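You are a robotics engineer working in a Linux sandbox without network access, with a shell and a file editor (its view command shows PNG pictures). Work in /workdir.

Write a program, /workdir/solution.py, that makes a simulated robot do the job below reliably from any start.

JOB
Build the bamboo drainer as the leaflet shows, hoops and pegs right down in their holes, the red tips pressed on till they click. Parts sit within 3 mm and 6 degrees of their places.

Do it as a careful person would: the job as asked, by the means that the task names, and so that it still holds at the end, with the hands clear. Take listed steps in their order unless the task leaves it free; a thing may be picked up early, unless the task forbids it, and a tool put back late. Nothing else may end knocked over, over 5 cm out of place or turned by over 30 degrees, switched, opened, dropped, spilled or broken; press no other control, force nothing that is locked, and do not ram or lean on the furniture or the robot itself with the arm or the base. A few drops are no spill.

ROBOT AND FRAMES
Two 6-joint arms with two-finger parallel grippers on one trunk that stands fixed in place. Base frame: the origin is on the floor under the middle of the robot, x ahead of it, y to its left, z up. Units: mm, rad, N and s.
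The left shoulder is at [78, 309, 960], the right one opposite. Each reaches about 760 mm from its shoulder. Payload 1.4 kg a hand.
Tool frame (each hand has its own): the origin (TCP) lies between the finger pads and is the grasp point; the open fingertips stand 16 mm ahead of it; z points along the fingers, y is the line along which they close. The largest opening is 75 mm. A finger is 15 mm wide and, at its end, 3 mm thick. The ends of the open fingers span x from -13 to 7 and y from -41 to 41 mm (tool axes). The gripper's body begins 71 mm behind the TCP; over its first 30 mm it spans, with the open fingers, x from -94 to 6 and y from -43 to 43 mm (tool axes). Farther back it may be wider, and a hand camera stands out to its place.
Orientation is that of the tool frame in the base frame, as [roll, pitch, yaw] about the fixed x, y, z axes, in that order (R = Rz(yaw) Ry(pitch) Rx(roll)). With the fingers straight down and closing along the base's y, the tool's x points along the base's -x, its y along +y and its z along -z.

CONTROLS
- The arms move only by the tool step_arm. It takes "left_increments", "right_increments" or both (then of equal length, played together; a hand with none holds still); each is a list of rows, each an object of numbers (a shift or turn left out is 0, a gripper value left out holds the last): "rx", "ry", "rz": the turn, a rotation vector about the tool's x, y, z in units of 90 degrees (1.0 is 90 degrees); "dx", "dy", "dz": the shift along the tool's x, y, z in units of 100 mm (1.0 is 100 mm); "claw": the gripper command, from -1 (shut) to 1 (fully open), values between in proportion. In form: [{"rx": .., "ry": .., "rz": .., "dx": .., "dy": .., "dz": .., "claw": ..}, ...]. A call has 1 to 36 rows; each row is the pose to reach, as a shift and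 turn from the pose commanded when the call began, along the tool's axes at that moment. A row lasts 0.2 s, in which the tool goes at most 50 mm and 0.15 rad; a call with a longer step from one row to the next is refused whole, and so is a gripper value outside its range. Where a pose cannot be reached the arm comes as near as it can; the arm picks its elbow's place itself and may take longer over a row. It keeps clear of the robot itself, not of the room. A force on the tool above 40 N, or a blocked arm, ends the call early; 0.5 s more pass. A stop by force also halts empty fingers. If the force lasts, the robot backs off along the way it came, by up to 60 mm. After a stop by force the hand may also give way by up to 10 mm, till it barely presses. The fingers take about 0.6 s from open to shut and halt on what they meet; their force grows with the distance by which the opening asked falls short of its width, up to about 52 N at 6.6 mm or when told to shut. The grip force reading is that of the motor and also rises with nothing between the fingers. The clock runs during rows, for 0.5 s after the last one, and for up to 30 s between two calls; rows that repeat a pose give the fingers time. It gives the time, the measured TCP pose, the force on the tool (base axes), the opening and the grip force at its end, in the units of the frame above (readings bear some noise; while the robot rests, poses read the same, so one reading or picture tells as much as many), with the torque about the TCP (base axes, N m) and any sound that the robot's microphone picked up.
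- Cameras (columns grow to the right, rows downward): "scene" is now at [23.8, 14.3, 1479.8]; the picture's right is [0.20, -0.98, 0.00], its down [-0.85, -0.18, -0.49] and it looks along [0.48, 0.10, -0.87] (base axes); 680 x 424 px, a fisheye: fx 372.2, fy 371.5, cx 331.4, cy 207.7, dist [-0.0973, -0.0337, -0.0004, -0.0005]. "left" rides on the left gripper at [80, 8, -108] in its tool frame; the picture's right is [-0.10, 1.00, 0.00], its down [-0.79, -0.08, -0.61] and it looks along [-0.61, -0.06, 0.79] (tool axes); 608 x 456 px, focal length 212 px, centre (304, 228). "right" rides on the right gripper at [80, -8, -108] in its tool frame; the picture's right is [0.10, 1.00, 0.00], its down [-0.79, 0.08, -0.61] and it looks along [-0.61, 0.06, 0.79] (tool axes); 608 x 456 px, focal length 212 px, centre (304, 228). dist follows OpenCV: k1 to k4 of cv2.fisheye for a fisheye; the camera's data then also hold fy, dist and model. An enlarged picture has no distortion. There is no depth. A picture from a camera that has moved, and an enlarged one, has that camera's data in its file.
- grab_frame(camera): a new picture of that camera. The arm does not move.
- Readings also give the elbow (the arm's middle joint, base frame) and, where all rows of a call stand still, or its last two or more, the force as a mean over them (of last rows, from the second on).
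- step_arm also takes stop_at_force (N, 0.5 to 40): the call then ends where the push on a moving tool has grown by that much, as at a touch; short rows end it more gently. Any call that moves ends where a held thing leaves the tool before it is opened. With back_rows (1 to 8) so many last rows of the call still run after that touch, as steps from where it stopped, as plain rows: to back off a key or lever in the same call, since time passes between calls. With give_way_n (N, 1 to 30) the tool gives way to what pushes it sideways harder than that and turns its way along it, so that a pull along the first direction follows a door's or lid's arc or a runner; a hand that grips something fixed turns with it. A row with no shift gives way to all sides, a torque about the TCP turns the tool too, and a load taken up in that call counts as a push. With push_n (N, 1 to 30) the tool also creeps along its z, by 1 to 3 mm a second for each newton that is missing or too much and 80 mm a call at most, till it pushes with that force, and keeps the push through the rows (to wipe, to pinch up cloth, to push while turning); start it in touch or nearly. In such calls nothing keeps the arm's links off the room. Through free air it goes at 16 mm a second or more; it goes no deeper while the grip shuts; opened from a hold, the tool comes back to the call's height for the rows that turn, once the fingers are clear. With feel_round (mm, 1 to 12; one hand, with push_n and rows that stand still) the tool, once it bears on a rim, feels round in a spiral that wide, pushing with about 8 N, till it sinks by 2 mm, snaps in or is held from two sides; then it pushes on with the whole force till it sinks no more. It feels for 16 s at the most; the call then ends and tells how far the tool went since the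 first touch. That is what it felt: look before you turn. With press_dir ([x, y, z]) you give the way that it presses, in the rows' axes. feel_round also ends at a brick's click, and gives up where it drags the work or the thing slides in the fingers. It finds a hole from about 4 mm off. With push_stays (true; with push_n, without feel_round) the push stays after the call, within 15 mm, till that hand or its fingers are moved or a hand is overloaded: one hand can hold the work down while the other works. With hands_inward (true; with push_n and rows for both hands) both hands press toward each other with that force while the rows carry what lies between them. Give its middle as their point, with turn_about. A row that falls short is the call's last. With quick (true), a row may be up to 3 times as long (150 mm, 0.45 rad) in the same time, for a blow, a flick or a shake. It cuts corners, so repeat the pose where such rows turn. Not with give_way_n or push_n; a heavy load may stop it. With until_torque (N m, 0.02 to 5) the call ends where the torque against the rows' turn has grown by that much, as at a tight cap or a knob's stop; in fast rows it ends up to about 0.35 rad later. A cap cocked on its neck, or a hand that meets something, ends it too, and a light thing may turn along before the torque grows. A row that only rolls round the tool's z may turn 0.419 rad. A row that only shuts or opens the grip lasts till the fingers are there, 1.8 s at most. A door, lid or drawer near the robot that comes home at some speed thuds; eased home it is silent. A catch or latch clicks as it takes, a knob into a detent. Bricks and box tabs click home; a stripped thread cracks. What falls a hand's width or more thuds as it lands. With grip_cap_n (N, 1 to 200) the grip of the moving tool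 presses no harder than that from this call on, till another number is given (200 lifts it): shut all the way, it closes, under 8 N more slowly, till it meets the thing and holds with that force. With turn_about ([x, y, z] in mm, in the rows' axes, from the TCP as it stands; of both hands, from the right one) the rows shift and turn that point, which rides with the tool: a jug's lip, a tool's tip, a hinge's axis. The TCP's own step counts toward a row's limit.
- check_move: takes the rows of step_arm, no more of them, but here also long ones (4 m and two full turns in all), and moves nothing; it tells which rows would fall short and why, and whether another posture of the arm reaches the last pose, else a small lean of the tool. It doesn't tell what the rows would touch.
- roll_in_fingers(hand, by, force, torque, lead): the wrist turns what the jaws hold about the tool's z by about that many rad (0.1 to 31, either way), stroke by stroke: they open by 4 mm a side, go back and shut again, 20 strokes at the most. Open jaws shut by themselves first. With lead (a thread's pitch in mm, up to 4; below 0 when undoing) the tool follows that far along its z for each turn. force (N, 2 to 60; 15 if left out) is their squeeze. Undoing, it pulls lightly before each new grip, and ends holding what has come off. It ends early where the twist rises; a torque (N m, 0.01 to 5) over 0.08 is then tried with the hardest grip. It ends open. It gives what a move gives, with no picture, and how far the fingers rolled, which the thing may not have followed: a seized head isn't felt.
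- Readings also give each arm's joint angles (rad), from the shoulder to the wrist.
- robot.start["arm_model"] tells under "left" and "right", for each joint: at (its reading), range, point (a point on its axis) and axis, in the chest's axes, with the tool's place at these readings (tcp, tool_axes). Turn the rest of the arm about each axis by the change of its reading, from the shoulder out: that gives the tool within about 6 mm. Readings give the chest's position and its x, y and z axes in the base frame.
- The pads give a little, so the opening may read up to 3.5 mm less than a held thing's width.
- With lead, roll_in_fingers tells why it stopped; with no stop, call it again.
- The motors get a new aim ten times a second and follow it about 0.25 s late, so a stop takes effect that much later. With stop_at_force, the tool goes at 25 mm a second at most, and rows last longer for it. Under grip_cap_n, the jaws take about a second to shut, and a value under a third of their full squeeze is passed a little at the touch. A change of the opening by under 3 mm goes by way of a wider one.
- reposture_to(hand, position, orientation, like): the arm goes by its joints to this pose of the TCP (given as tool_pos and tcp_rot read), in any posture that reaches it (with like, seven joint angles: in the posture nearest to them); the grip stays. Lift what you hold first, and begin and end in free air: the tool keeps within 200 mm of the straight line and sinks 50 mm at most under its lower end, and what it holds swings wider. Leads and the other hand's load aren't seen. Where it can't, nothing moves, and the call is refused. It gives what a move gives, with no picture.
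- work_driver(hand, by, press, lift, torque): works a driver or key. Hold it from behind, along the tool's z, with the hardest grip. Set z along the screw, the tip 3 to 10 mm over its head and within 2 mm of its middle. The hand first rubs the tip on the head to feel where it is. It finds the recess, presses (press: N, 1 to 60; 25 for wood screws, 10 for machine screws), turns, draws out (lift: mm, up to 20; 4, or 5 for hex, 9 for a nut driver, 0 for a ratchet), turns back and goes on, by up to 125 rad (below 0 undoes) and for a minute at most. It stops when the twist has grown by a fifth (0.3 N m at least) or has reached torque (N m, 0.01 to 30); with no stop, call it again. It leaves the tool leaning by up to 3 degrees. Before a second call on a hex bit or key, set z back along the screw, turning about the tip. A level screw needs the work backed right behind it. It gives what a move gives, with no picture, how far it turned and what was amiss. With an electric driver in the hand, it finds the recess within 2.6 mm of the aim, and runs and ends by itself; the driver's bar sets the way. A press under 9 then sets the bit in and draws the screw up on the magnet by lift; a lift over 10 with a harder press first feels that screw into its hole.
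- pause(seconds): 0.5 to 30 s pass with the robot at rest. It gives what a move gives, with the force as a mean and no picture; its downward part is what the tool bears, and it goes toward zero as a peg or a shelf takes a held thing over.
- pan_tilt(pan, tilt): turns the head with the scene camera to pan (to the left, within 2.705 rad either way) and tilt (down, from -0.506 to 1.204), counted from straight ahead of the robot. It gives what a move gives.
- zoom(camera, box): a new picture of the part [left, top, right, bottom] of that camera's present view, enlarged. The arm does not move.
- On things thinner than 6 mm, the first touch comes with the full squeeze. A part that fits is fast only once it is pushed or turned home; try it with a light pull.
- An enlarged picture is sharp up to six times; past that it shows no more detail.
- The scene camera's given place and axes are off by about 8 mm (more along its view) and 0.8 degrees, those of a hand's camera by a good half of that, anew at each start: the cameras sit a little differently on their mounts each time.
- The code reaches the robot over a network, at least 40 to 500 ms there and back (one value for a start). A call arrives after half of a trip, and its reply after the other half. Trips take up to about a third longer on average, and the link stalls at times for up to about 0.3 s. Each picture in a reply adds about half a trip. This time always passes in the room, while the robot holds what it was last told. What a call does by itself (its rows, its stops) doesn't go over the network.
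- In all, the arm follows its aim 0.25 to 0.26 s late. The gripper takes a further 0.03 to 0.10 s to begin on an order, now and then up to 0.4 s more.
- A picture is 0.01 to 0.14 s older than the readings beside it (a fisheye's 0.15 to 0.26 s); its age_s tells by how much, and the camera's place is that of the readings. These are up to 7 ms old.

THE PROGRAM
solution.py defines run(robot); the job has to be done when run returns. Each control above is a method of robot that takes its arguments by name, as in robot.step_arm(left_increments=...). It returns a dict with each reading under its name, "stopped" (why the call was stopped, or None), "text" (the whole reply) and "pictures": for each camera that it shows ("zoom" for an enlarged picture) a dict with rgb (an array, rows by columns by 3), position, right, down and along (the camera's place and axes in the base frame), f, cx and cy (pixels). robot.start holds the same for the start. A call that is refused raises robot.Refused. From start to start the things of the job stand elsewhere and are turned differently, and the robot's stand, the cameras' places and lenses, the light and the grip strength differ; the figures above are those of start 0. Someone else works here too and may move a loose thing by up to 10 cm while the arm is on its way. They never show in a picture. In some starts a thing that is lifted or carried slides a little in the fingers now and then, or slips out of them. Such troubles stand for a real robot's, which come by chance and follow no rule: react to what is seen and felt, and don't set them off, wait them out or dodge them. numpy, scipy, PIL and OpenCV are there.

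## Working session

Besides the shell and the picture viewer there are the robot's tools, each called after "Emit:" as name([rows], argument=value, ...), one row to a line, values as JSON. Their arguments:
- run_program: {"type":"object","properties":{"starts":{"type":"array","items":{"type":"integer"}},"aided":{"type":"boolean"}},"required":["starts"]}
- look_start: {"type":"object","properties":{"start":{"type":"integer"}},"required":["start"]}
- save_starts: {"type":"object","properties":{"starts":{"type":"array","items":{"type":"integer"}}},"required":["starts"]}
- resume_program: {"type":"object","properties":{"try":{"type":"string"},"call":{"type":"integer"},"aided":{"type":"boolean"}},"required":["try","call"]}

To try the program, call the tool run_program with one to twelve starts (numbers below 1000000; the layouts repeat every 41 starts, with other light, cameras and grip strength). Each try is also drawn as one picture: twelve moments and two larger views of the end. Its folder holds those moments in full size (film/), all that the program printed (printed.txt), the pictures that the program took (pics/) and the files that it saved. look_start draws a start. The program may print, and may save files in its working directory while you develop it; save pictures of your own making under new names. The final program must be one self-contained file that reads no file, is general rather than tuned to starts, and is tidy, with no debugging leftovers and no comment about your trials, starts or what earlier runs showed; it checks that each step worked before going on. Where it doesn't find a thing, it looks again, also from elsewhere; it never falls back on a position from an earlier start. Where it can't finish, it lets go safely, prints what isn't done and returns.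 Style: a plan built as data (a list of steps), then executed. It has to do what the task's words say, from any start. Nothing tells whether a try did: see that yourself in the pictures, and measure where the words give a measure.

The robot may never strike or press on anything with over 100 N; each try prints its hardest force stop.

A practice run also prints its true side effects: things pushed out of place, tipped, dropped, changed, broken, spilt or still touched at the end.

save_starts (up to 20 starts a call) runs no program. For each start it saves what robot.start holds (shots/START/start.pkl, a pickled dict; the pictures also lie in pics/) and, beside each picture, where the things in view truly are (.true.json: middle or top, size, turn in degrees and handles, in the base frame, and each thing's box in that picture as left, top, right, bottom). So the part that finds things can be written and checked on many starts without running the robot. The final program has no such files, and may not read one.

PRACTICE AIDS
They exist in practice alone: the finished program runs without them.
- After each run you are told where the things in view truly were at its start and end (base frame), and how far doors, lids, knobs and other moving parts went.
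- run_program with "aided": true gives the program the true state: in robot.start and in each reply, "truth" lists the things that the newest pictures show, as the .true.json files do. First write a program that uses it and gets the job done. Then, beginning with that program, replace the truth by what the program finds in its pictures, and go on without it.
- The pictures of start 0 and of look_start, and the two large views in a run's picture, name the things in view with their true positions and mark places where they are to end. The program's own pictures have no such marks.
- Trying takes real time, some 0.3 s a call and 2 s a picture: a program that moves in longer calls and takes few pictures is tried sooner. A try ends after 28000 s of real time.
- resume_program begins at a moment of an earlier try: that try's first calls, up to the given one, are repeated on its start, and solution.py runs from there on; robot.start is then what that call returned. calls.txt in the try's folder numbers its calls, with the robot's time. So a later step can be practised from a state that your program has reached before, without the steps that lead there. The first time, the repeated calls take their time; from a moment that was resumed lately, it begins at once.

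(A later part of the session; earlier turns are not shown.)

```bash
cd /workdir; cat dev/skills.py
```

```text
# ---------------------------------------------------------------- handling a part

HOVER, FIRST_DIP = 7.0, 4.0    # how far over its mouth a part is aimed, and how far it is first let down into it
GIVE = 1.0, 2.5                # how much lower than it is a part reads when it rests on something, and when pressed
LAST_STRETCH = 7.0             # only this near its seat, or this deep in its place, is a part pushed hard
ASIDES = (0, 0, 1.5, -1.5, 0, 1.5j, -1.5j, 3.0, -3.0, 0)    # along the line of sight and across it
SLIDES = (0.0, 5.0, 10.0, 15.0, 20.0, 25.0)                 # how far a part may have slid down in the fingers
HELD_FAST, HELD_LOOSELY = doubt((0.2, 0.1, 0.2), (0.1, 0.2, 0.1)), doubt((3, 0.5, 3), (1.5, 6, 2))
LEAST_SUPPORT = 0.5
LOOSE = 2.5                                   # the play of a part between fingers that only steady it
RIGHT_DOWN, UPRIGHT = 3.0, np.radians(0.8)    # how high a part may look in its seat, and how far it may lean


class Track:
    """The pose of some solids as the hand's camera makes it out, and the nudges that are still likely."""

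    def __init__(self, solids, T, spread, pivot, swell=0.08):
        self.solids, self.T, self.spread, self.pivot, self.swell = solids, T, spread, pivot, swell

    def fit(self, view, others, drift, carrier=np.eye(4)):
        likely = joined(self.spread, own_axes(self.T, drift))
        return align(view, Body(self.solids, carrier @ self.T), others, likely, self.pivot, swell=self.swell)

    def accept(self, fit, carrier=np.eye(4)):
        self.T, self.spread = inv(carrier) @ fit.T, fit.spread


class Handler:
    """Takes one part with one arm, at the tool's pose grasp, and brings it to another place."""

    def __init__(self, arm, bench, part, grasp):
        self.arm, self.bench, self.part, self.kind = arm, bench, part, part.kind
        self.origin, self.grasp, self.held = part.place, grasp, None
        self.niches = [part.place] if part.holder else []
        arm.sounds = []

    # -- looking

    def watch(self, thing, spot):
        """Begins to follow a thing with the hand's camera; spot is the point that matters."""
        likely = doubt((4, 4, 2), (0.5, 0.5, 1.5) if stands(thing.T) else 3.0)
        self.track = Track(thing.whole(), thing.T, own_axes(thing.T, likely), carry(inv(thing.T), spot))
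        self.thing, self.included, self.anchor = thing, [thing] + thing.contents, thing.T
        self.looked_from, self.bias = self.arm.tool, np.zeros(3)

    def narrow_to(self, place):
        """Goes on with just what the part goes into: another part, or else the base's ring and empty holes."""
        host = next(iter(self.thing.parts_at(place.pose)), None)
        if host:
            spot = carry(inv(host.T) @ self.anchor, self.track.pivot)
            self.track = Track(host.kind.solids, self.as_seen(host.T), doubt((1.5, 1.5, 1.0), (0.7, 0.7, 0.1)), spot)
            self.thing, self.anchor = host, host.T
        elif place.pose[2, 3] > CUP_FLOOR / 2:
            raise Trouble(f'the part that takes the {self.kind.name} is not in its place')
        else:
            feet = np.vstack([[0, 0, 0]] + [carry(part.pose, part.kind.feet) for part in self.thing.contents])
            self.track.solids = [RING] + [mouth for mouth in MOUTHS
                                          if np.linalg.norm((feet - mouth.middle)[:, :2], axis=1).min() > 5]
        self.included = [self.thing]

    def as_seen(self, T):
        """A pose of the bench, where the hand's camera has it."""
        return self.track.T @ inv(self.anchor) @ T

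    def surroundings(self, but=()):
        return [body.at(self.as_seen(body.T)) for body in self.bench.bodies(but)] + self.arm.in_the_way()

    def carried(self):
        return [Body(self.kind.solids, self.arm.tool @ self.held.T)] if self.held else []

    def picture(self, reach):
        points = [carry(self.track.T, around([self.track.pivot], reach))]
        return self.arm.view(np.vstack(points + [body.balls()[:, :3] for body in self.carried()]), 10.0)

    def look(self, reach, needed=True, at_held=True):
        """Takes a picture of the held part and so far round the spot, and brings both up to date."""
        view = self.picture(reach)
        if self.held and at_held:
            self.look_at_held(view)
        moved = np.linalg.norm(gap(self.looked_from, self.arm.tool) * [1, 1, 1, 200, 200, 200])
        drift = doubt(0.6 + min(0.02 * moved, 1.5), 0.1 + min(0.002 * moved, 0.3))
        fit = self.track.fit(view, self.surroundings(self.included) + self.carried(), drift)
        if fit.support >= LEAST_SUPPORT:
            self.track.accept(fit)
            self.looked_from = self.arm.tool
        elif needed or fit.count >= 60 and not self.sees_whole():
            raise Trouble(f'the hand does not see the {self.thing.kind.name} where it was')
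        return view

    def sees_whole(self):
        """Whether a wide picture shows what is watched, with all that stands on it, where it was."""
        whole = self.thing.holder or self.thing
        others = self.surroundings([whole] + whole.contents) + self.carried()
        return align(self.picture(150.0), Body(whole.whole(), self.as_seen(whole.T)), others,
                     doubt(1.5, 0.3)).support >= LEAST_SUPPORT

    def look_at_held(self, view=None):
        """Brings the held part's pose up to date.  That it has slid is believed of a close picture only."""
        points = self.carried()[0].balls()[:, :3]
        close = view or self.arm.view(np.vstack([points, points - SLIDES[-2] * UP]), 12.0)
        tool, others = self.arm.tool, self.surroundings()
        fit = self.held.fit(close, others, HELD_FAST, tool)
        if fit.count < 12:
            return
        downward = joined(HELD_FAST, np.r_[2.5 * tool[2, :3], 0, 0, 0][:, None])
        rivals = [(self.held.fit(close, others, drift, shifted(tool, -slide * UP)), handicap + 0.003 * slide)
                  for drift, handicap in ((downward, 0.06), (HELD_LOOSELY, 0.15)) for slide in SLIDES]
        rival, handicap = max(rivals, key=lambda pair: pair[0].support - pair[1])
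        if rival.support - handicap > fit.support or fit.support < LEAST_SUPPORT:
            if view:
                return self.look_at_held()
            fit = rival
        if fit.support < LEAST_SUPPORT:
            raise Trouble(f'the hand does not see the {self.kind.name} between its fingers')
        self.held.accept(fit, tool)

    def seen_in_place(self, view, seat):
        """The part's pose on the bench, taking it that its lower end is in line with its seat; or None."""
        fit = align(view, Body(self.kind.solids, self.as_seen(seat)), self.surroundings([self.part]),
                    doubt((0.3, 0.3, 3.0), (1.5, 1.5, 2.0)), self.kind.travel / 2 * UP, swell=0.3)
        return self.anchor @ inv(self.track.T) @ fit.T if fit.support >= LEAST_SUPPORT and fit.count >= 20 else None

    # -- taking

    def grips_it(self):
        return -4.0 < self.arm.opening - self.kind.width < 2.0

    def approach(self, site):
        """Brings the open hand to the part, looking at it on the way."""
        arm, kind, part, tool = self.arm, self.kind, self.part, self.grasp
        way, reach = site.empty_way(tool), kind.height / 2 + (50 if part.holder else 15)
        arm.travel(arm.reach(way[-1]), site.ceiling - 5, opening=opening_for(kind))
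        self.watch(part.holder or part, part.middle)
        self.look(reach, needed=False)
        rise = way[-1, 2, 3] - way[3, 2, 3]
        for height in (rise / 2, 0.0) if rise > 60 else (0.0,):
            way = site.empty_way(self.as_seen(tool))[:2:-1]
            arm.go(way[(way[:, 2, 3] > way[-1, 2, 3] + height - 1) & (way[:, 2, 3] < arm.tool[2, 3] + 6)])
            self.look(reach)

    def reach_in(self, tool):
        """The open hand lines up where it stands back from that pose, and goes to it along its fingers."""
        self.arm.settle(backed(tool), self.kind.in_fingers * UP, np.array([2.0, 2.0, 2.5, 0.03, 0.03, 0.03]))
        self.arm.go(backed(tool, np.linspace(BACK_OFF, 0.0, 4)[1:]), 10.0)

    def take(self):
        arm, kind, part, tool = self.arm, self.kind, self.part, self.grasp
        site, grip_point = self.bench.site(arm, part, part.place), kind.in_fingers * UP
        try:
            self.approach(site)
        except Trouble:
            found = None if part.holder else self.bench.search(part, [part.middle[:2]], 130.0, arm)
            if found is not None:
                part.put(found)
            raise
        self.reach_in(self.as_seen(tool))
        lies_low = lowest(site.fingers[1], tool, site.ground) < 2.0
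        arm.settle(shifted(self.as_seen(tool), -2.0 * lies_low * UP), grip_point,
                   np.array([1.2, 1.2, 1.5, 0.02, 0.02, 0.02]), 3 if lies_low else 5)
        arm.set_opening(0.0, grip_cap_n=kind.squeeze)
        if not self.grips_it():
            raise Trouble(f'the fingers closed to {arm.opening:.0f} mm on the {kind.name}')
        held, meant = inv(arm.tool) @ self.as_seen(part.T), inv(tool) @ part.T
        pivot = carry(inv(meant), grip_point)
        self.held = Track(kind.solids, shifted(meant, (carry(held, pivot) - grip_point) * [1, 0, 1]),
                          own_axes(meant, doubt((1.5, 0.8, 1.5), (1.0, 1.5, 1.0))), pivot, swell=0.3)
        self.way_out = site.loaded_way(self.as_seen(tool))
        self.bench.lift(part)
        arm.go(self.way_out[1:4], 6.0)
        arm.go(self.way_out[3:])
        self.look_at_held()

    # -- delivering

    def deliver(self, place):
        arm, board = self.arm, place.holder or self.bench.base
        site = self.bench.site(arm, self.part, place, LEAST_CARE)
        tool = cheapest_placing(site, inv(self.held.T))
        if tool is None:
            raise Trouble(f'the {self.kind.name} cannot be brought to its place as it is held')
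        seat, way = tool @ self.held.T, site.loaded_way(tool)
        arm.travel(arm.reach(way[-1]), site.ceiling - 5, self.load())
        self.watch(board, seat[:3, 3] + site.depth * UP)
        if place.holder:
            self.fit_in(site, seat, Place(inv(board.T) @ seat, board))
        else:
            self.set_down(way)
            self.release(Place(seat, None))

    def set_down(self, way):
        """Goes down this way, which leads up, till the part rests."""
        self.arm.go(way[:0:-1])
        self.arm.settle(shifted(way[0], -2.0 * UP), self.held.T[:3, 3], np.array([2, 2, 1.5, 0.03, 0.03, 0.03]), 3)

    def fit_in(self, site, seat, place):
        arm, kind = self.arm, self.kind
        self.look(90.0, needed=False)
        for height in kind.travel + np.array([45.0, 18.0]):
            way = site.loaded_way(self.goal(seat, 0.0))[::-1]
            rise, now = (way @ self.held.T)[:, 2, 3] - self.as_seen(seat)[2, 3], self.offset(seat)[2]
            if now > height + 12:
                arm.go(way[(rise > height - 6) & (rise < now + 6)])
                self.look(70.0, needed=False)
        if place.holder is self.bench.base:
            self.narrow_to(place)
        self.niches.append(place)
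        arm.sounds = []
        for aside in ASIDES:
            resting, pressed = self.enter(seat, aside), self.press(seat)
            if self.is_in(seat, pressed):
                return self.let_go(seat, place)
            self.learn_from_edge(seat, resting, pressed)
            rise = np.linspace(0, kind.travel + HOVER + 3 - self.offset(seat)[2], 6)[1:]
            arm.go(shifted(arm.tool, np.outer(rise, UP)), 6.0)
        raise Trouble(f'the {kind.name} does not go into its place')

    def load(self):
        return placed(self.kind.solids, self.held.T) if self.held else []

    def goal(self, seat, height):
        """The tool's pose at which the held part is so far over its seat."""
        return shifted(self.as_seen(seat), self.bias + height * UP) @ inv(self.held.T)

    def offset(self, seat):
        """The nudge from the seat to the held part."""
        return gap(shifted(self.as_seen(seat), self.bias), self.arm.tool @ self.held.T)

    def enter(self, seat, aside):
        """Aims the part's lower end at the mouth of its place, or so far aside, and feels for the way in.
        Gives how high over its seat it ends."""
        arm, kind, foot = self.arm, self.kind, self.held.T[:3, 3]
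        tolerance = np.array([0.8, 0.8, 2.0, 0.015, 0.015, 0.01 if len(kind.feet) > 1 else 0.04])
        for _ in range(4):
            arm.settle(self.goal(seat, kind.travel + HOVER), foot, tolerance)
            self.look(30.0, needed=False)
            if (np.abs(self.offset(seat) / tolerance)[[0, 1, 3, 4, 5]] < 2.5).all():
                break
        aside = aside * (unit(self.sight(seat)[:2]) @ [1, 1j])
        seat = shifted(seat, [aside.real, aside.imag, 0.0])
        arm.settle(self.goal(seat, kind.travel + 3.0), foot, tolerance, 4)
        arm.spiral(self.goal(seat, kind.travel - FIRST_DIP), foot, kind.feel, 3.0)
        return self.offset(seat)[2]

    def sight(self, seat):
        return unit(seat[:3, 3] + self.kind.travel * UP - self.arm.model.camera(self.arm.q)[:3, 3])

    def learn_from_edge(self, seat, *heights):
        """Pictures leave doubt along the line of sight.  The height at which a part stays on the edge settles it."""
        (resting, pressed), sight = np.add(heights, GIVE) - self.kind.travel, self.sight(seat)
        height = min(resting, max(pressed, 0.0))
        if -4.5 < height < 15.0:
            self.bias = self.bias + sight * sight[2] / (sight[2] ** 2 + 0.15) * height

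    def clicked(self):
        at_seat = self.kind is TIP and self.niches
        return bool(at_seat) and any('snap' in sound or 'click' in sound for sound in self.arm.sounds)

    def press(self, seat):
        """Lets the part down, pushing harder where it sticks, and eases off again; gives how far it had left to go."""
        arm, foot, (least, most) = self.arm, self.held.T[:3, 3], self.kind.push
        lag, force, left = arm.aim - arm.q, 0.0, self.offset(seat)[2]
        stretch = NUB_LENGTH + 1.0 if self.kind is TIP else max(LAST_STRETCH, self.kind.travel - LAST_STRETCH)
        for _ in range(40):
            if self.clicked() or left < -ASTRAY or np.linalg.norm(self.offset(seat)[:2]) > ASTRAY:
                break
            try:
                arm.bear(arm.reach(self.goal(seat, left - max(3.0, left / 3))), lag, foot, force)
            except Trouble:
                if not self.grips_it():
                    raise
                break
            before, left = left, self.offset(seat)[2]
            lag = lag + 0.4 * (arm.reach(self.goal(seat, left)) - arm.q)
            if before - left < 1.0:
                if force >= (least if left < 1.0 else most if left < stretch else 3.0):
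                    break
                force += 3.0
        arm.bear(arm.reach(self.goal(seat, self.offset(seat)[2])), arm.sag + arm.drag(arm.q) / 2, foot, 0.0)
        return left

    def is_in(self, seat, left):
        """Whether the part is so deep in its place that it can be let go."""
        if not (self.clicked() if self.kind is TIP else left < LAST_STRETCH):
            return False
        self.arm.settle(self.goal(seat, self.offset(seat)[2] - 1.0), self.kind.in_fingers * UP,
                        np.array([1.0, 1.0, 3.0, 0.03, 0.03, 0.03]), 3)
        if self.kind is TIP:
            return True
        found = self.seen_in_place(self.look(30.0, needed=False, at_held=False), seat)
        height = self.offset(seat)[2] if found is None else found[2, 3] - seat[2, 3]
        return height < min(0.4 * self.kind.travel, LAST_STRETCH)

    def set_upright(self, tool):
        """A hoop has play in its holes.  The fingers go back to where it should stand, and steady it there."""
        arm, tool = self.arm, self.as_seen(tool)
        arm.go(backed(tool, np.array([1.5, 1.0]) * BACK_OFF), 10.0)    # a run-up takes up the joints' friction
        self.reach_in(tool)
        arm.settle(tool, self.kind.in_fingers * UP, np.array([0.7, 0.7, 2.5, 0.03, 0.03, 0.03]))
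        self.back_off()

    def let_go(self, seat, place):
        """Leaves the part in its seat and makes sure that it stays there; of a tip, its click has told that."""
        arm, part, board, tool = self.arm, self.part, place.holder, seat @ inv(self.held.T)
        self.release(place)
        if part.is_fitted:
            return
        self.track.pivot, reach = carry(inv(self.anchor), part.middle), self.kind.height / 2 + 15
        found, across = self.seen_in_place(self.look(reach, needed=False), seat), seat[:3, 0]
        for counter in (0.0, 0.8, 0.8, 0.8) if len(self.kind.feet) > 1 else ():
            if found is not None and abs(found[:3, 2] @ across) > UPRIGHT:
                tool = shifted(tool, -counter * np.sign(found[:3, 2] @ across) * across)
                self.set_upright(tool)
                found = self.seen_in_place(self.look(reach, needed=False), seat)
        if found is None or found[2, 3] > seat[2, 3] + RIGHT_DOWN - 0.5:
            arm.rise(part.middle[2] + self.kind.height / 2 + 2 * HEADROOM)
            self.watch(board, part.middle)
            found = self.seen_in_place(self.look(90.0, needed=False), seat)
        part.is_fitted = found is None or found[2, 3] < seat[2, 3] + RIGHT_DOWN
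        if found is None:
            self.bench.lose(part, part.middle, self.niches)
            raise Trouble(f'the hand does not see the {self.kind.name} in its place')
        if not part.is_fitted:
            part.put(inv(board.T) @ found, board)
            raise Trouble(f'the {self.kind.name} has not stayed right down')

    # -- leaving off

    def back_off(self):
        """Lets the part come to rest between loose fingers, then opens them and draws back."""
        self.arm.set_opening(self.kind.width + LOOSE)
        self.arm.set_opening(opening_for(self.kind))
        self.arm.go(backed(self.arm.tool, np.linspace(10.0, BACK_OFF, 3)), 10.0)

    def release(self, place):
        self.held = self.bench.lifted = None
        self.part.put(*place)
        self.part.is_fitted = self.clicked()
        self.back_off()

    def retreat(self):
        """Takes the hand up and out of the scene camera's way, with the part if it still has it."""
        arm = self.arm
        if self.held and self.clicked():
            self.release(self.niches[-1])
        if self.held and not self.grips_it():
            self.held = None
            self.bench.lose(self.part, arm.tool[:3, 3], self.niches)
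        if not self.held and arm.opening < self.kind.width + FINGER_ROOM:
            arm.set_opening(opening_for(self.kind))
            if lowest(fingers(arm.opening), arm.tool) < self.bench.ceiling() - HEADROOM:
                arm.go(backed(arm.tool, [BACK_OFF]), 10.0)
        arm.park(self.bench.ceiling(), self.load())

    def put_back(self):
        """Returns the part to where it was taken: by sight, or failing that, the way it came."""
        try:
            self.deliver(self.origin)
        except Trouble:
            self.retreat()
        if self.held:
            self.arm.travel(self.arm.reach(self.way_out[-1]), self.bench.ceiling(), self.load())
            self.set_down(self.way_out)
            self.release(Place(None, None))
            self.bench.lose(self.part, self.way_out[0, :3, 3], self.niches)

    def leave_off(self):
        self.retreat()
        if self.held:
            self.put_back()
            self.retreat()
```

```bash
cd /workdir; cat dev/job.py; cat dev/dbg.py; cat dev/tr.sh; cat dev/ov.py
```

```text
# ---------------------------------------------------------------- the job

TRIES = 8
SETBACKS = (Trouble, ArithmeticError, ValueError)
LOOKOUTS = ((300, 150), (440, 150), (440, 400), (300, 400))    # ahead of the chest and out to the arm's side


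def make_plan(base, arms):
    """The leaflet's steps in its order; within one, the place farthest from the arm comes first."""
    def far_first(step):
        root = arms[step.number > 5].model.root
        return step.number, -np.linalg.norm((carry(base, step.spot) - root)[:2])

    return sorted(LEAFLET, key=far_first)


def insist(action, *arguments):
    """Does something, anew as long as it goes wrong; the last trouble is passed on."""
    for _ in range(TRIES - 1):
        try:
            return action(*arguments)
        except SETBACKS as trouble:
            print(f'Once more: {trouble}.')
    return action(*arguments)


def look_around(bench, arms, thing):
    """Looks from above, with the hands' cameras, for a thing that the scene camera does not show."""
    ceiling = bench.ceiling()
    for arm in arms:
        for ahead, aside in LOOKOUTS:
            if thing.pose is None:
                spot = bench.chest[:2] + (ahead, aside * np.sign(arm.rest[0]))
                outward = unit(spot - arm.model.root[:2])
                arm.travel(arm.reach(aimed([*spot, ceiling + 40.0], np.arctan2(*outward[::-1]), 0.2)), ceiling)
                thing.put(bench.search(thing, [spot + 110.0 * outward], 170.0, arm))
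        arm.park(ceiling)


def handler_for(bench, arms, parts, place, care):
    """A handler for the handiest of the parts, by the nearest arm that can bring it to the place; or None."""
    for arm in sorted(arms, key=lambda arm: abs(arm.model.root[1] - parts[0].middle[1])):
        found = cheapest_grasp([bench.site(arm, part, part.place, care) for part in parts],
                               bench.site(arm, parts[0], place, care))
        if found:
            return Handler(arm, bench, parts[found[0]], found[1])
    return None


def choose(bench, arms, kind, goal):
    """A handler for a part of that kind, and where it is to go: to the goal, or to a stopover on its way there.
    First comes a part that is in its place but not yet home, then one that has tumbled."""
    candidates = goal.holder.parts_at(goal.pose, kind) or [
        part for part in bench.parts if part.kind is kind and part.holder is not bench.base]
    if all((part.holder or part).pose is None for part in candidates):
        look_around(bench, arms, candidates[0].holder or candidates[0])
    parts = [part for part in candidates if (part.holder or part).pose is not None]
    if not parts:
        raise Trouble(f'the {kind.name} is nowhere to be seen')
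    for care in USUAL_CARE, LESS_CARE:
        for group in [part for part in parts if not stands(part.T)], [part for part in parts if stands(part.T)]:
            handler = group and handler_for(bench, arms, group, goal, care)
            if handler:
                return handler, goal
    for part in parts:
        for stopover in bench.stopovers(part):
            if any(cheapest_grasp([bench.site(arm, part, stopover)], bench.site(arm, part, goal)) for arm in arms):
                handler = handler_for(bench, arms, [part], stopover, USUAL_CARE)
                if handler:
                    return handler, stopover
    raise Trouble(f'neither hand can bring the {kind.name} to its place')


def move(bench, handler, place):
    """Takes the part to the place.  However that goes, the hand ends empty and out of the way."""
    try:
        handler.take()
        handler.deliver(place)
    except Trouble as trouble:
        bench.failed.append(handler.arm.tool)
        insist(handler.retreat)
        if not handler.held:
            raise
        print(f'Once more: {trouble}.')
        bench.review()
        handler.deliver(place)
    finally:
        insist(handler.leave_off)


def undone(bench, steps):
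    return [step for step in steps
            if not any(part.is_fitted for part in bench.base.parts_at(frame(None, step.spot), step.kind))]


def carry_out(bench, arms, plan):
    """Has a go at the first step that is not done and looks the table over, till it shows all of them done."""
    goes = []
    while undone(bench, plan):
        step = undone(bench, plan)[0]
        if goes.count(step) == TRIES:
            raise Trouble(f'the {step.kind.name} could not be fitted')
        if step not in goes:
            bench.failed = []
        goes.append(step)
        try:
            move(bench, *choose(bench, arms, step.kind, Place(frame(None, step.spot), bench.base)))
        except SETBACKS as trouble:
            print(f'Once more: {trouble}.')
        insist(bench.review)


def run(robot):
    bench = None
    try:
        arms = [Arm(robot, side) for side in ('left', 'right')]
        for arm in arms:
            insist(arm.park, lowest(fingers(FULL_OPENING), arm.tool) - HEADROOM)
        bench = insist(Bench, robot)
        insist(bench.review)
        for arm in arms:
            insist(calibrate, arm, bench)
        carry_out(bench, arms, make_plan(bench.base.T, arms))
        print('The drainer is built.')
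    except (*SETBACKS, robot.Refused) as trouble:
        print(f'Stopped: {trouble}.')
        for step in undone(bench, LEAFLET) if bench else LEAFLET:
            print(f'Not done: step {step.number}, a {step.kind.name}.')


# ---------------------------------------------------------------- dev tracing
import traceback as _tb
_R = None; _T = []; _Q = [0]
def _say(*a): _T.append('%3d ' % len(_R.log) + ' '.join(str(x) for x in a))
def _f(v, n=1): return '[' + ' '.join('%.*f' % (n, x) for x in np.ravel(v)) + ']'
def _g(g): return _f(g[:3]) + _f(np.degrees(g[3:]))
_view_init = View.__init__
def _vi(self, picture, T): _view_init(self, picture, T); self.n = picture.get('n')
View.__init__ = _vi
_align = align
def align(view, body, others, likely, pivot=(0, 0, 0), tries=150, swell=0.08):
    f = _align(view, body, others, likely, pivot, tries, swell)
    if not _Q[0]: _R.note('fit', view.n, view.outline(body.at(f.T), others)[1].astype(np.float32), f.support, f.T, body.T, view.T)
    if _Q[0]: return f
    if tries > 100 and _H[0] is not None: _R.note('ctx', view.n, _H[0].kind.name, _H[0].arm.tool, _H[0].arm.opening, likely, pivot)
    if tries > 100:
        P = frame(None, pivot)
        _say('   fit pic', view.n, 'solids', len(body.solids), 'sup %.2f n %d' % (f.support, f.count), 'moved', _g(gap(body.T @ P, f.T @ P)))
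    return f
def _wrap(cls, name, after=None, before=None):
    f = getattr(cls, name)
    def g(self, *a, **k):
        if before: before(self, *a, **k)
        r = f(self, *a, **k)
        if after: after(self, r, *a, **k)
        return r
    setattr(cls, name, g)
_H = [None, None]
_fit0 = Track.fit
def _fit(t, view, others, drift, carrier=np.eye(4)):
    _Q[0] = _H[0] is not None and t is _H[0].held and drift is not HELD_FAST
    try: return _fit0(t, view, others, drift, carrier)
    finally: _Q[0] = 0
Track.fit = _fit
def _acc(t, fit, carrier=np.eye(4)):
    g = gap(carrier @ t.T @ frame(None, t.pivot), fit.T @ frame(None, t.pivot))
    if _H[0] is not None and t is _H[0].held and np.linalg.norm(g[:3]) > 2.5: _say('  SLID', _g(g), 'sup %.2f' % fit.support)
_wrap(Track, 'accept', before=_acc)
_wrap(Bench, 'search', after=lambda b, r, t, m, reach, eye: _R and len(_R.log) > 75 and _say(' SEARCH', t.kind.name, reach, type(eye).__name__, r is not None and _f(carry(r, t.kind.height / 2 * UP), 0) + _f(r[:3, 2])))
def _slack(a, *x, **k):
    over = (a.strain < np.minimum(a.sag, 0) - SLACK) | (a.strain > np.maximum(a.sag, 0) + SLACK)
    if over.any(): _say('  slack', np.flatnonzero(over), _f((a.strain - a.sag) / FRICTION))
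_wrap(Arm, 'follow', before=_slack)
def _off():
    h, seat = _H
    return _g(h.offset(seat)) if h is not None and h.held is not None and seat is not None else ''
def _lean(T): return '%.0f' % np.degrees(np.arccos(min(1, -T[2, 2])))
def _take(h): _H[:] = h, None; _say('TAKE', h.kind.name, _f(h.part.middle, 0), 'lean', _lean(h.grasp), h.arm.side, '' if stands(h.part.T) else 'TUMBLED ' + _f(h.part.T[:3, 2]))
_wrap(Handler, 'take', before=_take)
_wrap(Handler, 'deliver', before=lambda h, p: (_H.__setitem__(1, None), _say('FIT', _f(p.pose[:3, 3]), p.holder and p.holder.kind.name, _f(p.pose[:3, 2]))))
def _enter(h, seat, aside): _H[:] = h, seat; _say(' enter lean', _lean(h.arm.tool), _off())
_wrap(Handler, 'enter', before=_enter, after=lambda h, r, *a: _say('  corr [0.0 0.0 0.0] bias', _f(h.bias)))
def _truth(h):
    t = next((r['truth'] for _, _, r in _R.log[::-1] if 'truth' in r), None)
    if not t or h.held is None: return ''
    me = carry(h.arm.tool @ h.held.T, h.kind.height / 2 * UP); key = h.kind.name.split()[-1]
    mine = [x for x in t if x['name'].split()[-1] == key]
    if not mine: return ''
    x = min(mine, key=lambda x: np.linalg.norm(x['centre'] - me))
    b = _R.start['truth']; b = next((y for y in b if y['name'] == 'drainer base'), None)
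    if b is None: return ''
    c = np.array(b['centre']) + [0, 0, 7]; seen = h.as_seen(h.bench.base.T)
    T = seen @ inv(frame(h.bench.base.T[:3, :3], c))
    return 'ERR ' + _f(me - carry(T, x['centre'])) + ' tilt true %s mine %.0f' % (x['tilt'], np.degrees(np.arccos(min(1, (h.arm.tool @ h.held.T)[2, 2]))))
_wrap(Handler, 'look', after=lambda h, r, *a, **k: h.held is not None and _say('  look', _off(), _truth(h)))
_wrap(Arm, 'settle', after=lambda a, r, goal, point, *x, **k: _say('  settle', r, _g(gap(goal @ frame(None, point), a.tool @ frame(None, point)))))
_wrap(Arm, 'go', after=lambda a, r, *x, **k: _off() and _say('  go', _off(), 'F', _f(a.reply[a.side + '_force'], 0)))
_wrap(Arm, 'spiral', after=lambda a, r, *x, **k: _say('  wriggle', _off(), 'F', _f(a.reply[a.side + '_force'], 0)))
_wrap(Arm, 'bear', after=lambda a, r, q, lag, p, force: _say('  bear', force, _off(), 'F', _f(a.reply[a.side + '_force'], 0)))
_wrap(Arm, 'set_opening', after=lambda a, r, *x, **k: _say('  opening', a.opening, 'grip', a.reply[a.side + '_grasp_force']))
_wrap(Handler, 'seen_in_place', after=lambda h, r, view, seat: _say(' SEEN', h.kind.name, None if r is None else _g(gap(seat, r))))
_wrap(Handler, 'put_back', before=lambda h: _say(' PUT BACK'))
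def _tr(self, *a): Exception.__init__(self, *a); _R and _say(' retreat Trouble:', *a)
Trouble.__init__ = _tr
def _read(a, r, reply):
    t = [l for l in reply['text'].split('\n') if l and not l.startswith(('left', 'right', 'time', 'chest', 'head', 'stops so far'))]
    if _R and len(_R.log) > 1 and (t or reply.get('stopped')): _say('  !!', t, reply.get('stopped'))
_wrap(Arm, 'read', after=_read)
work = run
def run(robot):
    global _R
    _R = Rec(robot)
    try:
        work(_R)
    except Exception:
        _say(_tb.format_exc()[-1500:]); print(_T[-1].strip().split('\n')[-1])
    finally:
        _R.save(); open('trace.txt', 'w').write('\n'.join(_T) + '\n')
_wrap(Handler, 'set_upright', before=lambda h, t: _say(' UPRIGHT'))
_wrap(Handler, 'sees_whole', after=lambda h, r: _say(' WHOLE', r))
_wrap(Arm, 'note_sag', before=lambda a: np.abs(a.strain).max() > MOST_SAG and _say('  REBASE', _f(np.degrees(a.strain))))
_wrap(Bench, 'shows', after=lambda b, r, part, T: not r and _say(' NOT SHOWN', part.kind.name, _f(T[:3, 3], 0)))
#!/bin/bash
# tr.sh RUN from to : trace without fits
awk -v a=$2 -v b=$3 '$1>=a && $1<=b' /workdir/runs/$1/trace.txt | grep -v "${4:-fit pic}" | cut -c1-120
# overlay: ov.py RUN out.png cols width pic...
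import sys; sys.path.insert(0,'dev')
from logs import Log; from mont import mont; import cv2, numpy as np, glob
L=Log(glob.glob('runs/'+sys.argv[1]+'*')[0]); ims=[]
for n in sys.argv[5:]:
    raw=n.endswith('r'); n=int(n.rstrip('r')); im=L.pic(n)['rgb'].copy(); k=0
    for x in L.notes:
        if x[1]=='fit' and x[2]==n and not raw:
            for p in x[3]: cv2.circle(im,(int((p[0]-.5)*8),int((p[1]-.5)*8)),8,[(0,255,0),(0,255,255),(0,80,255),(255,0,255)][k%4],-1,cv2.LINE_AA,3)
            k+=1
    cv2.putText(im,str(n),(5,30),0,.8,(255,255,0),2); ims.append(im)
mont(ims,sys.argv[2],int(sys.argv[3]),int(sys.argv[4]) or None,False)
```

```bash
cd /workdir; cat dev/vision.py
```

```text
# ---------------------------------------------------------------- pictures

FAINT_EDGE = 0.015     # change of brightness per pixel, as a share, that counts as half an edge
CHANGE = 0.15          # change of colour, as a share of the brightness, that counts as one
EDGE_SAMPLES = 40      # how many edge points count as independent
MOST_ZOOM = 5.5


class View:
    """An enlarged picture and the pose of the camera that took it."""

    def __init__(self, picture, T):
        self.rgb, self.T = picture['rgb'], T
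        self.f, self.centre = picture['f'], np.array([picture['cx'], picture['cy']])
        self.size = np.array(self.rgb.shape[1::-1])
        r, g, b = cv2.split(cv2.GaussianBlur(self.rgb.astype(np.float32), (0, 0), 0.7))
        self.tones = np.dstack([(r + g + b) / 3, r - g, g - b])

    def project(self, points, T=None):
        c = carry(inv(self.T if T is None else T), points)
        return c[..., :2] / np.maximum(c[..., 2:], 1e-3) * self.f + self.centre

    def on_level(self, pixels, z):
        """Where the pixels' rays meet the level z."""
        rays = np.c_[(pixels - self.centre) / self.f, np.ones(len(pixels))] @ self.T[:3, :3].T
        return self.T[:3, 3] + rays * (z - self.T[2, 3]) / np.minimum(rays[:, 2:], -1e-6)

    def inside(self, pixels, border=0):
        return ((pixels > border) & (pixels < self.size - border)).all(-1)

    def outline(self, body, others=(), apart=7.0):
        """The body's edge points that show in the picture: points, pixels, picture normals, swelling."""
        eye = self.T[:3, 3]
        points, tangents, swelling = body.edges(eye, apart * np.linalg.norm(body.T[:3, 3] - eye) / self.f)
        pixels = self.project(points)
        keep = self.inside(pixels, 5) & (np.abs((unit(points - eye) * tangents).sum(1)) < 0.985)
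        keep[keep] = ~hidden([body, *others], eye, points[keep])
        points, pixels = points[keep], pixels[keep]
        along = unit(self.project(points + 0.05 * tangents[keep]) - pixels)
        return points, pixels, along[:, ::-1] * [1, -1], swelling[keep]

    def covered(self, bodies):
        """A mask of the pixels that the bodies take up, leaving out boards."""
        mask = np.zeros(self.rgb.shape[:2], np.uint8)
        for body in bodies:
            for solid in body.solids:
                pixels = self.project(Body([solid], body.T).edges(self.T[:3, 3], 3.0)[0])
                if solid.reach < 100 and len(pixels):
                    cv2.fillConvexPoly(mask, cv2.convexHull(pixels.astype(np.int32)), 1)
        return cv2.dilate(mask, np.ones((5, 5), np.uint8)) > 0

    def edged(self, bodies):
        """A mask of the pixels on the bodies' edges."""
        mask = np.zeros(self.rgb.shape[:2], np.uint8)
        for body in bodies:
            mask[tuple(self.outline(body, apart=2.0)[1].astype(int).T[::-1])] = 1
        return cv2.dilate(mask, np.ones((7, 7), np.uint8)) > 0

    def changed_since(self, older):
        """A mask of the pixels that look other than in some older pictures from the same spot."""
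        pixels = np.dstack(np.meshgrid(*[np.arange(count) + 0.5 for count in self.size]))
        points, mask = carry(self.T, np.dstack([pixels - self.centre, np.full(pixels.shape[:2], self.f)])), True
        for old in older:
            then = old.project(points)
            a = cv2.remap(old.tones, (then - 0.5).astype(np.float32), None, cv2.INTER_LINEAR)
            b = cv2.GaussianBlur(self.tones, (0, 0), 0.7 * np.sqrt(max((self.f / old.f) ** 2 - 1, 0.01)))
            mask = mask & (~old.inside(then, 3) | (np.linalg.norm(a - b, axis=2) > CHANGE * (b[..., 0] + 12)))
        return cv2.dilate(np.uint8(mask), np.ones((7, 7), np.uint8)) > 0

    def crossings(self, pixels, normals, reach):
        """The edges that cross each normal within reach: offsets (px) and weights, n by k."""
        offsets = np.arange(-reach - 3, reach + 4, dtype=np.float32)
        line = pixels[:, None] + offsets[:, None] * normals[:, None] - 0.5
        tones = 0.0
        for aside in (-3.0, -1.5, 0.0, 1.5, 3.0):
            spot = (line + aside * normals[:, None, ::-1] * [1, -1]).astype(np.float32)
            tones = tones + cv2.remap(self.tones, spot, None, cv2.INTER_LINEAR, borderMode=cv2.BORDER_REPLICATE) / 5
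        slope = np.linalg.norm(tones[:, 2:] - tones[:, :-2], axis=2) / 2
        before, here, after = slope[:, :-2], slope[:, 1:-1], slope[:, 2:]
        peak = (here > before) & (here >= after)
        weight = peak * here ** 2 / (here ** 2 + (FAINT_EDGE * (tones[:, 2:-2, 0] + 12.0)) ** 2)
        place = offsets[2:-2] + 0.5 * (after - before) / np.maximum(2 * here - before - after, 1e-9) * peak
        best = np.argsort(-weight, axis=1)[:, :2 + reach // 4]
        return np.take_along_axis(place, best, 1), np.take_along_axis(weight, best, 1)

    def leverage(self, points, normals, pivot):
        """How far each edge point moves along its normal (px) for a nudge about the pivot."""
        c = carry(inv(self.T), points)
        pull = np.c_[normals, -(normals * c[:, :2]).sum(1) / c[:, 2]] * self.f / c[:, 2:] @ self.T[:3, :3].T
        return np.c_[pull, np.cross(points - pivot, pull)]


def told_pose(picture):
    u, _, v = np.linalg.svd(np.array([picture['right'], picture['down'], picture['along']]).T)
    return frame(u @ v, picture['position'])


def enlarged(robot, camera, pixels, whole, shape):
    """A picture of the part of the camera's view that holds the pixels; shape is its size at no zoom."""
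    whole, shape = np.array(whole, float), np.array(shape, float)
    low, high = np.clip(pixels.min(0), 0, whole), np.clip(pixels.max(0), 0, whole)
    size = shape * np.clip(((high - low) / shape).max(), 1 / MOST_ZOOM, (whole / shape).min())
    corner = np.clip((low + high - size) / 2, 0, whole - size)
    return robot.zoom(camera=camera, box=[int(round(v)) for v in (*corner, *(corner + size))])['pictures']['zoom']


def doubt(shift, turn):
    """The likely nudges of a pose, as columns: so many mm along and degrees about its axes."""
    return np.diag(np.r_[np.broadcast_to(shift, 3), np.radians(np.broadcast_to(turn, 3))])


def own_axes(T, likely):
    """Likely nudges that are given in the outer axes, in those of T."""
    return np.kron(np.eye(2), T[:3, :3].T) @ likely


def joined(*doubts):
    u, s, _ = np.linalg.svd(np.hstack(doubts))
    return u * s


def slack_in(firmness):
    """The likely errors, as columns, of values that are known so firmly."""
    values, vectors = np.linalg.eigh(firmness)
    return vectors / np.sqrt(np.maximum(values, 1.0))


Fit = namedtuple('Fit', 'T support count spread')


def align(view, body, others, likely, pivot=(0, 0, 0), tries=150, swell=0.08):
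    """The pose near the body's at which its edges lie best on those in the picture.

    likely: the likely nudges about the pivot, both in the body's frame; others may hide it; its rods may
    look thicker or thinner by swell.  Gives the pose, the share of edge points that lie on an edge, their
    number, and the nudges that are still likely."""
    axes = np.kron(np.eye(2), body.T[:3, :3])
    centre = frame(None, carry(body.T, pivot))
    state, chance = np.zeros(7), np.random.default_rng(0)

    def posed():
        return nudged(centre, axes @ likely @ state[:6]) @ inv(centre) @ body.T

    for play, count in ((1e3, tries), (3.0, tries // 2), (1e-3, 0), (1e-3, 0)):
        points, pixels, normals, swelling = view.outline(body.at(posed()), others)
        if len(points) < 8:
            return Fit(body.T, 0.0, len(points), likely)
        J = view.leverage(points, normals, carry(posed(), pivot))
        J = np.c_[J @ axes @ likely, swell * (J[:, :3] * swelling).sum(1)]
        scatter = slack_in(J.T @ J / (len(J) * play ** 2) + np.eye(7))
        typical = np.percentile(np.linalg.norm(J @ scatter, axis=1), 80)
        offsets, weights = view.crossings(pixels + state[6] * J[:, 6:] * normals, normals,
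                                          int(np.clip(3 * typical + 4, 4, 70)))
        steps = np.vstack([np.zeros(7), 1.2 * chance.normal(size=(count, 7)) @ scatter.T])
        worth = min(1.0, EDGE_SAMPLES / len(J))
        for width in np.geomspace(max(typical / 3, 1.5), 1.2, 8):
            merit = weights * np.exp(-0.5 * ((offsets - (steps @ J.T)[..., None]) / width) ** 2)
            targets, merit = offsets[np.arange(len(J)), merit.argmax(2)], merit.max(2)
            rating = worth * merit.sum(1) - 0.25 * ((state + steps) ** 2).sum(1)
            firmness = 2 * worth * merit / width ** 2
            H = (firmness[:, None] * J.T) @ J + np.eye(7)
            steps = np.linalg.solve(H, ((firmness * targets) @ J - state)[..., None])[..., 0]
            best = np.argsort(-rating)[:max(1, int(len(steps) * 0.7))]
            steps = steps[best]
        state = state + steps[0]
    return Fit(posed(), merit[best[0]].mean(), len(J), joined(likely @ slack_in(H[best[0]])[:6]))


def dark_spots(view):
    """The middles and areas (px) of small dark spots on bright wood."""
    red = view.rgb[:, :, 0].astype(np.float32)
    ground = cv2.morphologyEx(red, cv2.MORPH_CLOSE, np.ones((51, 51), np.uint8))
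    _, labels, stats, _ = cv2.connectedComponentsWithStats((red < 0.6 * ground).astype(np.uint8))
    spots = []
    for i, (x, y, w, h, area) in enumerate(stats):
        if area < 8 or max(w, h) > 50 or min(x, y) < 5 or x + w > view.size[0] - 5 or y + h > view.size[1] - 5:
            continue
        patch = np.s_[y - 5:y + h + 5, x - 5:x + w + 5]
        away = cv2.distanceTransform((labels[patch] != i).astype(np.uint8), cv2.DIST_L2, 3)
        wood = view.rgb[patch][(away > 2.5) & (away <= 5)].astype(float)
        r, g, b = np.median(wood, 0)
        if r > 1.15 * b and g > 0.55 * r and wood[:, 0].std() < 0.1 * r and red[patch][away == 0].min() < 0.7 * r:
            share = np.clip((1 - red[patch] / r) * 2 - 0.3, 0, 1) * (away <= 2.5)
            rows, columns = np.indices(share.shape)
            spots.append([(columns * share).sum() / share.sum() + x - 4.5,
                          (rows * share).sum() / share.sum() + y - 4.5, share.sum()])
    return np.array(spots).reshape(-1, 3)
```

```bash
cd /workdir; bash dev/tr.sh 036_start69 280 360 XXX | grep -v "slack\|settle\|bear" | head -60
```

```text
282    fit pic 88 solids 13 sup 0.82 n 156 moved [-0.0 0.1 0.2][0.1 -0.0 0.0]
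282    fit pic 88 solids 9 sup 0.92 n 54 moved [0.0 0.2 0.3][0.1 0.0 0.0]
282   look [-0.3 1.0 24.6][0.2 -0.6 0.1] ERR [0.8 1.8 -0.6] tilt true 1 mine 0
289   wriggle [0.3 1.2 15.1][-0.2 -0.4 0.4] F [-2 2 -2]
289   corr [0.0 0.0 0.0] bias [0.0 0.0 0.0]
294   go [-1.2 3.2 22.4][0.3 0.5 0.1] F [-4 2 -1]
294  enter lean 30 [-1.2 3.2 22.4][0.3 0.5 0.1]
297    fit pic 89 solids 13 sup 0.81 n 156 moved [0.0 0.0 0.0][0.1 -0.3 0.1]
297    fit pic 89 solids 9 sup 0.91 n 58 moved [0.5 0.5 0.5][-0.0 -0.0 0.1]
297   look [-0.2 -0.4 25.6][-0.2 -0.2 -0.1] ERR [0.3 1.5 -0.1] tilt true 0 mine 0
304   wriggle [7.7 -5.2 17.8][-0.8 -1.6 -0.1] F [2 0 2]
304   corr [0.0 0.0 0.0] bias [0.1 -1.2 -1.5]
308   go [-0.2 -1.0 26.1][-0.0 0.0 0.1] F [10 -5 -0]
308  enter lean 30 [-0.2 -1.0 26.1][-0.0 0.0 0.1]
311    fit pic 90 solids 13 sup 0.31 n 155 moved [-0.2 -0.0 0.1][-0.1 -0.0 -0.0]
312    fit pic 91 solids 13 sup 0.34 n 143 moved [-0.1 0.0 0.1][-0.1 -0.0 -0.1]
312   SLID [-0.4 -3.2 1.5][-5.0 6.3 -0.8] sup 0.66
312    fit pic 90 solids 9 sup 0.92 n 58 moved [0.1 -0.4 0.8][0.0 -0.0 -0.0]
312   look [-8.2 -10.0 28.4][-5.1 6.2 -0.9] ERR [1.8 -5.3 0.9] tilt true 9 mine 8
318    fit pic 92 solids 13 sup 0.65 n 167 moved [0.1 -0.1 -0.2][-0.0 0.1 0.0]
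318    fit pic 92 solids 9 sup 0.76 n 56 moved [-0.4 -0.3 0.5][0.1 -0.1 -0.1]
318   look [-1.0 0.8 24.9][0.6 1.7 0.2] ERR [1.9 -6.3 -1.2] tilt true 8 mine 2
325   wriggle [6.1 -3.9 22.7][-0.3 -1.8 0.3] F [-1 2 -0]
325   corr [0.0 0.0 0.0] bias [0.1 -0.7 -0.9]
330   go [-0.1 -3.3 19.2][0.1 0.1 0.1] F [2 -1 -1]
330  enter lean 32 [-0.1 -3.3 19.2][0.1 0.1 0.1]
335    fit pic 93 solids 13 sup 0.64 n 168 moved [0.0 -0.1 -0.1][-0.1 0.2 -0.0]
335    fit pic 93 solids 9 sup 0.77 n 61 moved [1.6 2.6 -0.6][0.0 -0.0 0.1]
335   look [-1.5 -2.6 25.1][0.4 0.6 -0.0] ERR [2.1 -6.3 -0.3] tilt true 7 mine 1
341    fit pic 94 solids 13 sup 0.68 n 168 moved [0.1 -0.2 -0.3][-0.0 0.1 -0.0]
341    fit pic 94 solids 9 sup 0.77 n 61 moved [-0.1 0.3 -0.2][-0.0 0.0 0.1]
341   look [3.1 -1.3 27.4][0.0 -0.1 -0.1] ERR [2.2 -5.8 -1.0] tilt true 7 mine 0
344    fit pic 95 solids 13 sup 0.65 n 168 moved [0.1 -0.1 -0.2][0.0 0.1 0.0]
344    fit pic 95 solids 9 sup 0.72 n 58 moved [0.1 -0.3 0.2][0.0 0.0 0.0]
344   look [0.4 -0.1 25.8][0.2 0.5 -0.0] ERR [1.9 -6.6 -0.6] tilt true 7 mine 1
351   wriggle [2.6 1.8 19.5][-0.1 -0.6 -0.1] F [2 -1 -1]
351   corr [0.0 0.0 0.0] bias [-0.5 2.5 3.8]
356   go [-1.6 1.7 19.0][0.3 0.6 0.0] F [2 -1 -2]
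356  enter lean 31 [-1.6 1.7 19.0][0.3 0.6 0.0]
358    fit pic 96 solids 13 sup 0.66 n 169 moved [-0.0 -0.1 -0.0][-0.0 0.1 -0.0]
358    fit pic 96 solids 9 sup 0.71 n 56 moved [-0.8 -0.8 0.9][0.2 0.0 -0.1]
358   look [0.3 0.0 24.0][-0.2 0.6 -0.2] ERR [1.7 -7.1 -2.1] tilt true 7 mine 1
```

```bash
cd /workdir; python3 dev/ov.py 036_start69 /tmp/o.png 2 620 89 91 92 94; sed -n 1,200p dev/parts.py | head -120
```

```text
# ---------------------------------------------------------------- the drainer's parts

@dataclass(eq=False)
class Kind:
    """A kind of thing.  A part's frame lies in the middle of its lower end, a board's in that of its top face."""
    name: str
    solids: list
    tint: str                # its colour, and
    probes: list             # points at which that shows from above
    turns: int               # in how many ways it can be turned and still be the same
    height: float = 0.0
    width: float = 0.0       # between the fingers
    grips: tuple = ()        # heights at which it can be held
    in_fingers: float = 3.0  # how far ahead of the TCP it is held
    squeeze: float = 200.0   # N
    travel: float = 0.0      # how deep it goes into its place
    feel: float = 3.0        # how widely it is circled to find the way in
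    push: tuple = (0, 6)     # the least and the most with which it is pressed home (N)
    feet: tuple = ((0, 0, 0),)
    lying: object = None     # its pose when it lies on the level
    slots: tuple = ()        # the parts that come in it: kind, x, y, z


def upright_rod(bottom, top, radius, x=0.0, y=0.0, **more):
    return Rod([x, y, bottom], [x, y, top], radius, **more)


def on_its_side(height, radius, roll=0.0):
    return frame(rot_about('y', np.pi / 2) @ rot_about('z', roll), (-height / 2, 0, radius))


ROUND = 72
BOARD_THICKNESS, PACKING_THICKNESS = 25.0, 20.0
NUB_LENGTH, TENON_LENGTH, LEG_LENGTH, CUP_FLOOR, HALF_SPAN = 8.0, 16.0, 18.0, 4.0, 45.0

# On the base, whose ring lies toward +x.
HOOP_ROWS = (-138.15, -106.15, -74.15, -42.15)
LONG_PEG_HOLES = ((4.65, 52.15), (71.65, 52.15))
SHORT_PEG_HOLES = ((4.65, -47.85), (71.65, -47.85))
RING_MIDDLE, RING_HEIGHT = (123.5, 2.2), 12.0
HOLES = np.array([(x, side * HALF_SPAN, 0.0) for x in HOOP_ROWS for side in (1, -1)]
                 + [(x, y, 0.0) for x, y in LONG_PEG_HOLES + SHORT_PEG_HOLES])
BOARD = box((-163.5, 163.5), (-84.0, 84.0), (-BOARD_THICKNESS, 0.0))
RING = upright_rod(0.0, RING_HEIGHT, 33.4, *RING_MIDDLE, bore=30.1, rims='ab')
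MOUTHS = [upright_rod(-0.01, 0.0, radius, x, y, rims='b') for (x, y, _), radius in zip(HOLES, [2.9] * 8 + [4.9] * 4)]


def hoop(name, height):
    bar, corner = height - 3.0, 14.0
    bend = np.linspace(0, np.pi / 2, 5)
    half = [(HALF_SPAN, 2.5)] + list(zip(HALF_SPAN - corner * (1 - np.cos(bend)), bar - corner * (1 - np.sin(bend))))
    line = [(0, y, z) for y, z in half] + [(0, -y, z) for y, z in half[::-1]]
    solids = [Rod(a, b, 2.95, rims='ab', bend=True) for a, b in zip(line, line[1:])]
    solids += [upright_rod(0.0, 2.5, 1.7, y=y, radius_b=2.95, rims='ab') for y in (HALF_SPAN, -HALF_SPAN)]
    return Kind(name, solids, 'grey', [(0, y, bar) for y in (-20, 20)], 2, height, width=6.0, grips=(bar,),
                in_fingers=-5.0, travel=LEG_LENGTH, feel=6.0, push=(6, 15),
                feet=((0, HALF_SPAN, 0), (0, -HALF_SPAN, 0)), lying=on_its_side(height, 3.0))


def peg(name, height):
    bevel, shoulder = TENON_LENGTH + 0.9, height - NUB_LENGTH
    solids = [upright_rod(0.0, 2.0, 3.6, radius_b=4.9, rims='a'), upright_rod(2.0, bevel, 4.9, rims='a'),
              upright_rod(bevel, shoulder, 6.85, rims='ab'), upright_rod(shoulder, height - 2, 3.9),
              upright_rod(height - 2, height, 3.9, radius_b=3.05, rims='b')]
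    return Kind(name, solids, 'bamboo', [(0, 0, 35), (0, 0, shoulder - 12)], ROUND, height, width=14.0,
                grips=(shoulder - 24, shoulder - 14, shoulder - 6), travel=TENON_LENGTH, feel=6.0, push=(6, 15),
                lying=on_its_side(height, 6.85))


TALL_HOOP, LOW_HOOP = hoop('tall hoop', 115.3), hoop('low hoop', 79.7)
LONG_PEG, SHORT_PEG = peg('long peg', 133.0), peg('short peg', 93.0)
CUP = Kind('cup', [upright_rod(CUP_FLOOR, 90.0, 29.0, bore=26.6, rims='b'),
                   upright_rod(1.4, CUP_FLOOR, 29.0, bore=0.1, rims='a')],
           'red', [(15, 0, 88), (-15, 0, 88), (0, 15, 88), (0, -15, 88)], ROUND, 90.0, width=58.0, grips=(64.0, 78.0),
           in_fingers=0.0, squeeze=20.0, travel=RING_HEIGHT, lying=on_its_side(90.0, 29.0))
DIVIDER = Kind('divider', [box((-25, 25), (-1.15, 1.15), (0, 80), 'all'), box((-1.15, 1.15), (-25, 25), (0, 80), 'all'),
                           upright_rod(80.0, 108.5, 6.9, rims='ab')],
               'grey', [(0, 0, z) for z in (60, 80, 100)], 4, 110.0, width=14.0, grips=(97.0, 103.0),
               in_fingers=5.0, travel=CUP.height - CUP_FLOOR, lying=on_its_side(110.0, 18.5, np.pi / 4))
TIP = Kind('red tip', [upright_rod(0.0, 1.25, 7.6), upright_rod(-0.01, 0.0, 4.0, rims='a'),
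                       upright_rod(1.25, 16.3, 8.88, rims='a'), upright_rod(16.3, 19.2, 8.88, radius_b=7.48, rims='b')],
           'red', [(0, 0, 6), (3, 3, 16), (-3, -3, 16)], ROUND, 19.2, width=17.7, grips=(15.0,), in_fingers=7.0,
           travel=NUB_LENGTH, feel=2.0, push=(15, 15), lying=on_its_side(19.2, 8.88))
BASE = Kind('base', [BOARD, RING] + MOUTHS, 'red',
            [(RING_MIDDLE[0] + x, RING_MIDDLE[1] + y, 10) for x, y in ((32, 0), (-32, 0), (0, 32), (0, -32))], 1)
PACKINGS = [
    Kind('hoop packing', [box((-94.5, 94.5), (-129.5, 129.5), (-PACKING_THICKNESS, 0.0))], 'grey', [], 1,
         slots=[(kind, x, -60, -17) for kind, x in zip((LOW_HOOP, TALL_HOOP) * 2, (-66, -22, 22, 66))]),
    Kind('peg packing', [box((-74.5, 74.5), (-129.5, 129.5), (-PACKING_THICKNESS, 0.0))], 'grey', [], 1,
         slots=[(kind, x, y, -16) for kind, y in ((LONG_PEG, 85), (SHORT_PEG, 20)) for x in (-35, 35)]),
]
LOOSE_PARTS = [CUP, DIVIDER, TIP, TIP, TIP, TIP]


# ---------------------------------------------------------------- the plan

# number: the leaflet's step; spot: where the part's lower end comes to lie, in the base's frame.
Step = namedtuple('Step', 'number kind spot')
LEAFLET = (
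    [Step(2, TALL_HOOP, (x, 0.0, -LEG_LENGTH)) for x in HOOP_ROWS[:2]]
    + [Step(3, LOW_HOOP, (x, 0.0, -LEG_LENGTH)) for x in HOOP_ROWS[2:]]
    + [Step(4, CUP, (*RING_MIDDLE, 0.0)), Step(5, DIVIDER, (*RING_MIDDLE, CUP_FLOOR))]
    + [Step(6, LONG_PEG, (x, y, -TENON_LENGTH)) for x, y in LONG_PEG_HOLES]
    + [Step(7, SHORT_PEG, (x, y, -TENON_LENGTH)) for x, y in SHORT_PEG_HOLES]
    + [Step(8, TIP, (x, y, kind.height - TENON_LENGTH - NUB_LENGTH))
       for kind, holes in ((LONG_PEG, LONG_PEG_HOLES), (SHORT_PEG, SHORT_PEG_HOLES)) for x, y in holes])
```

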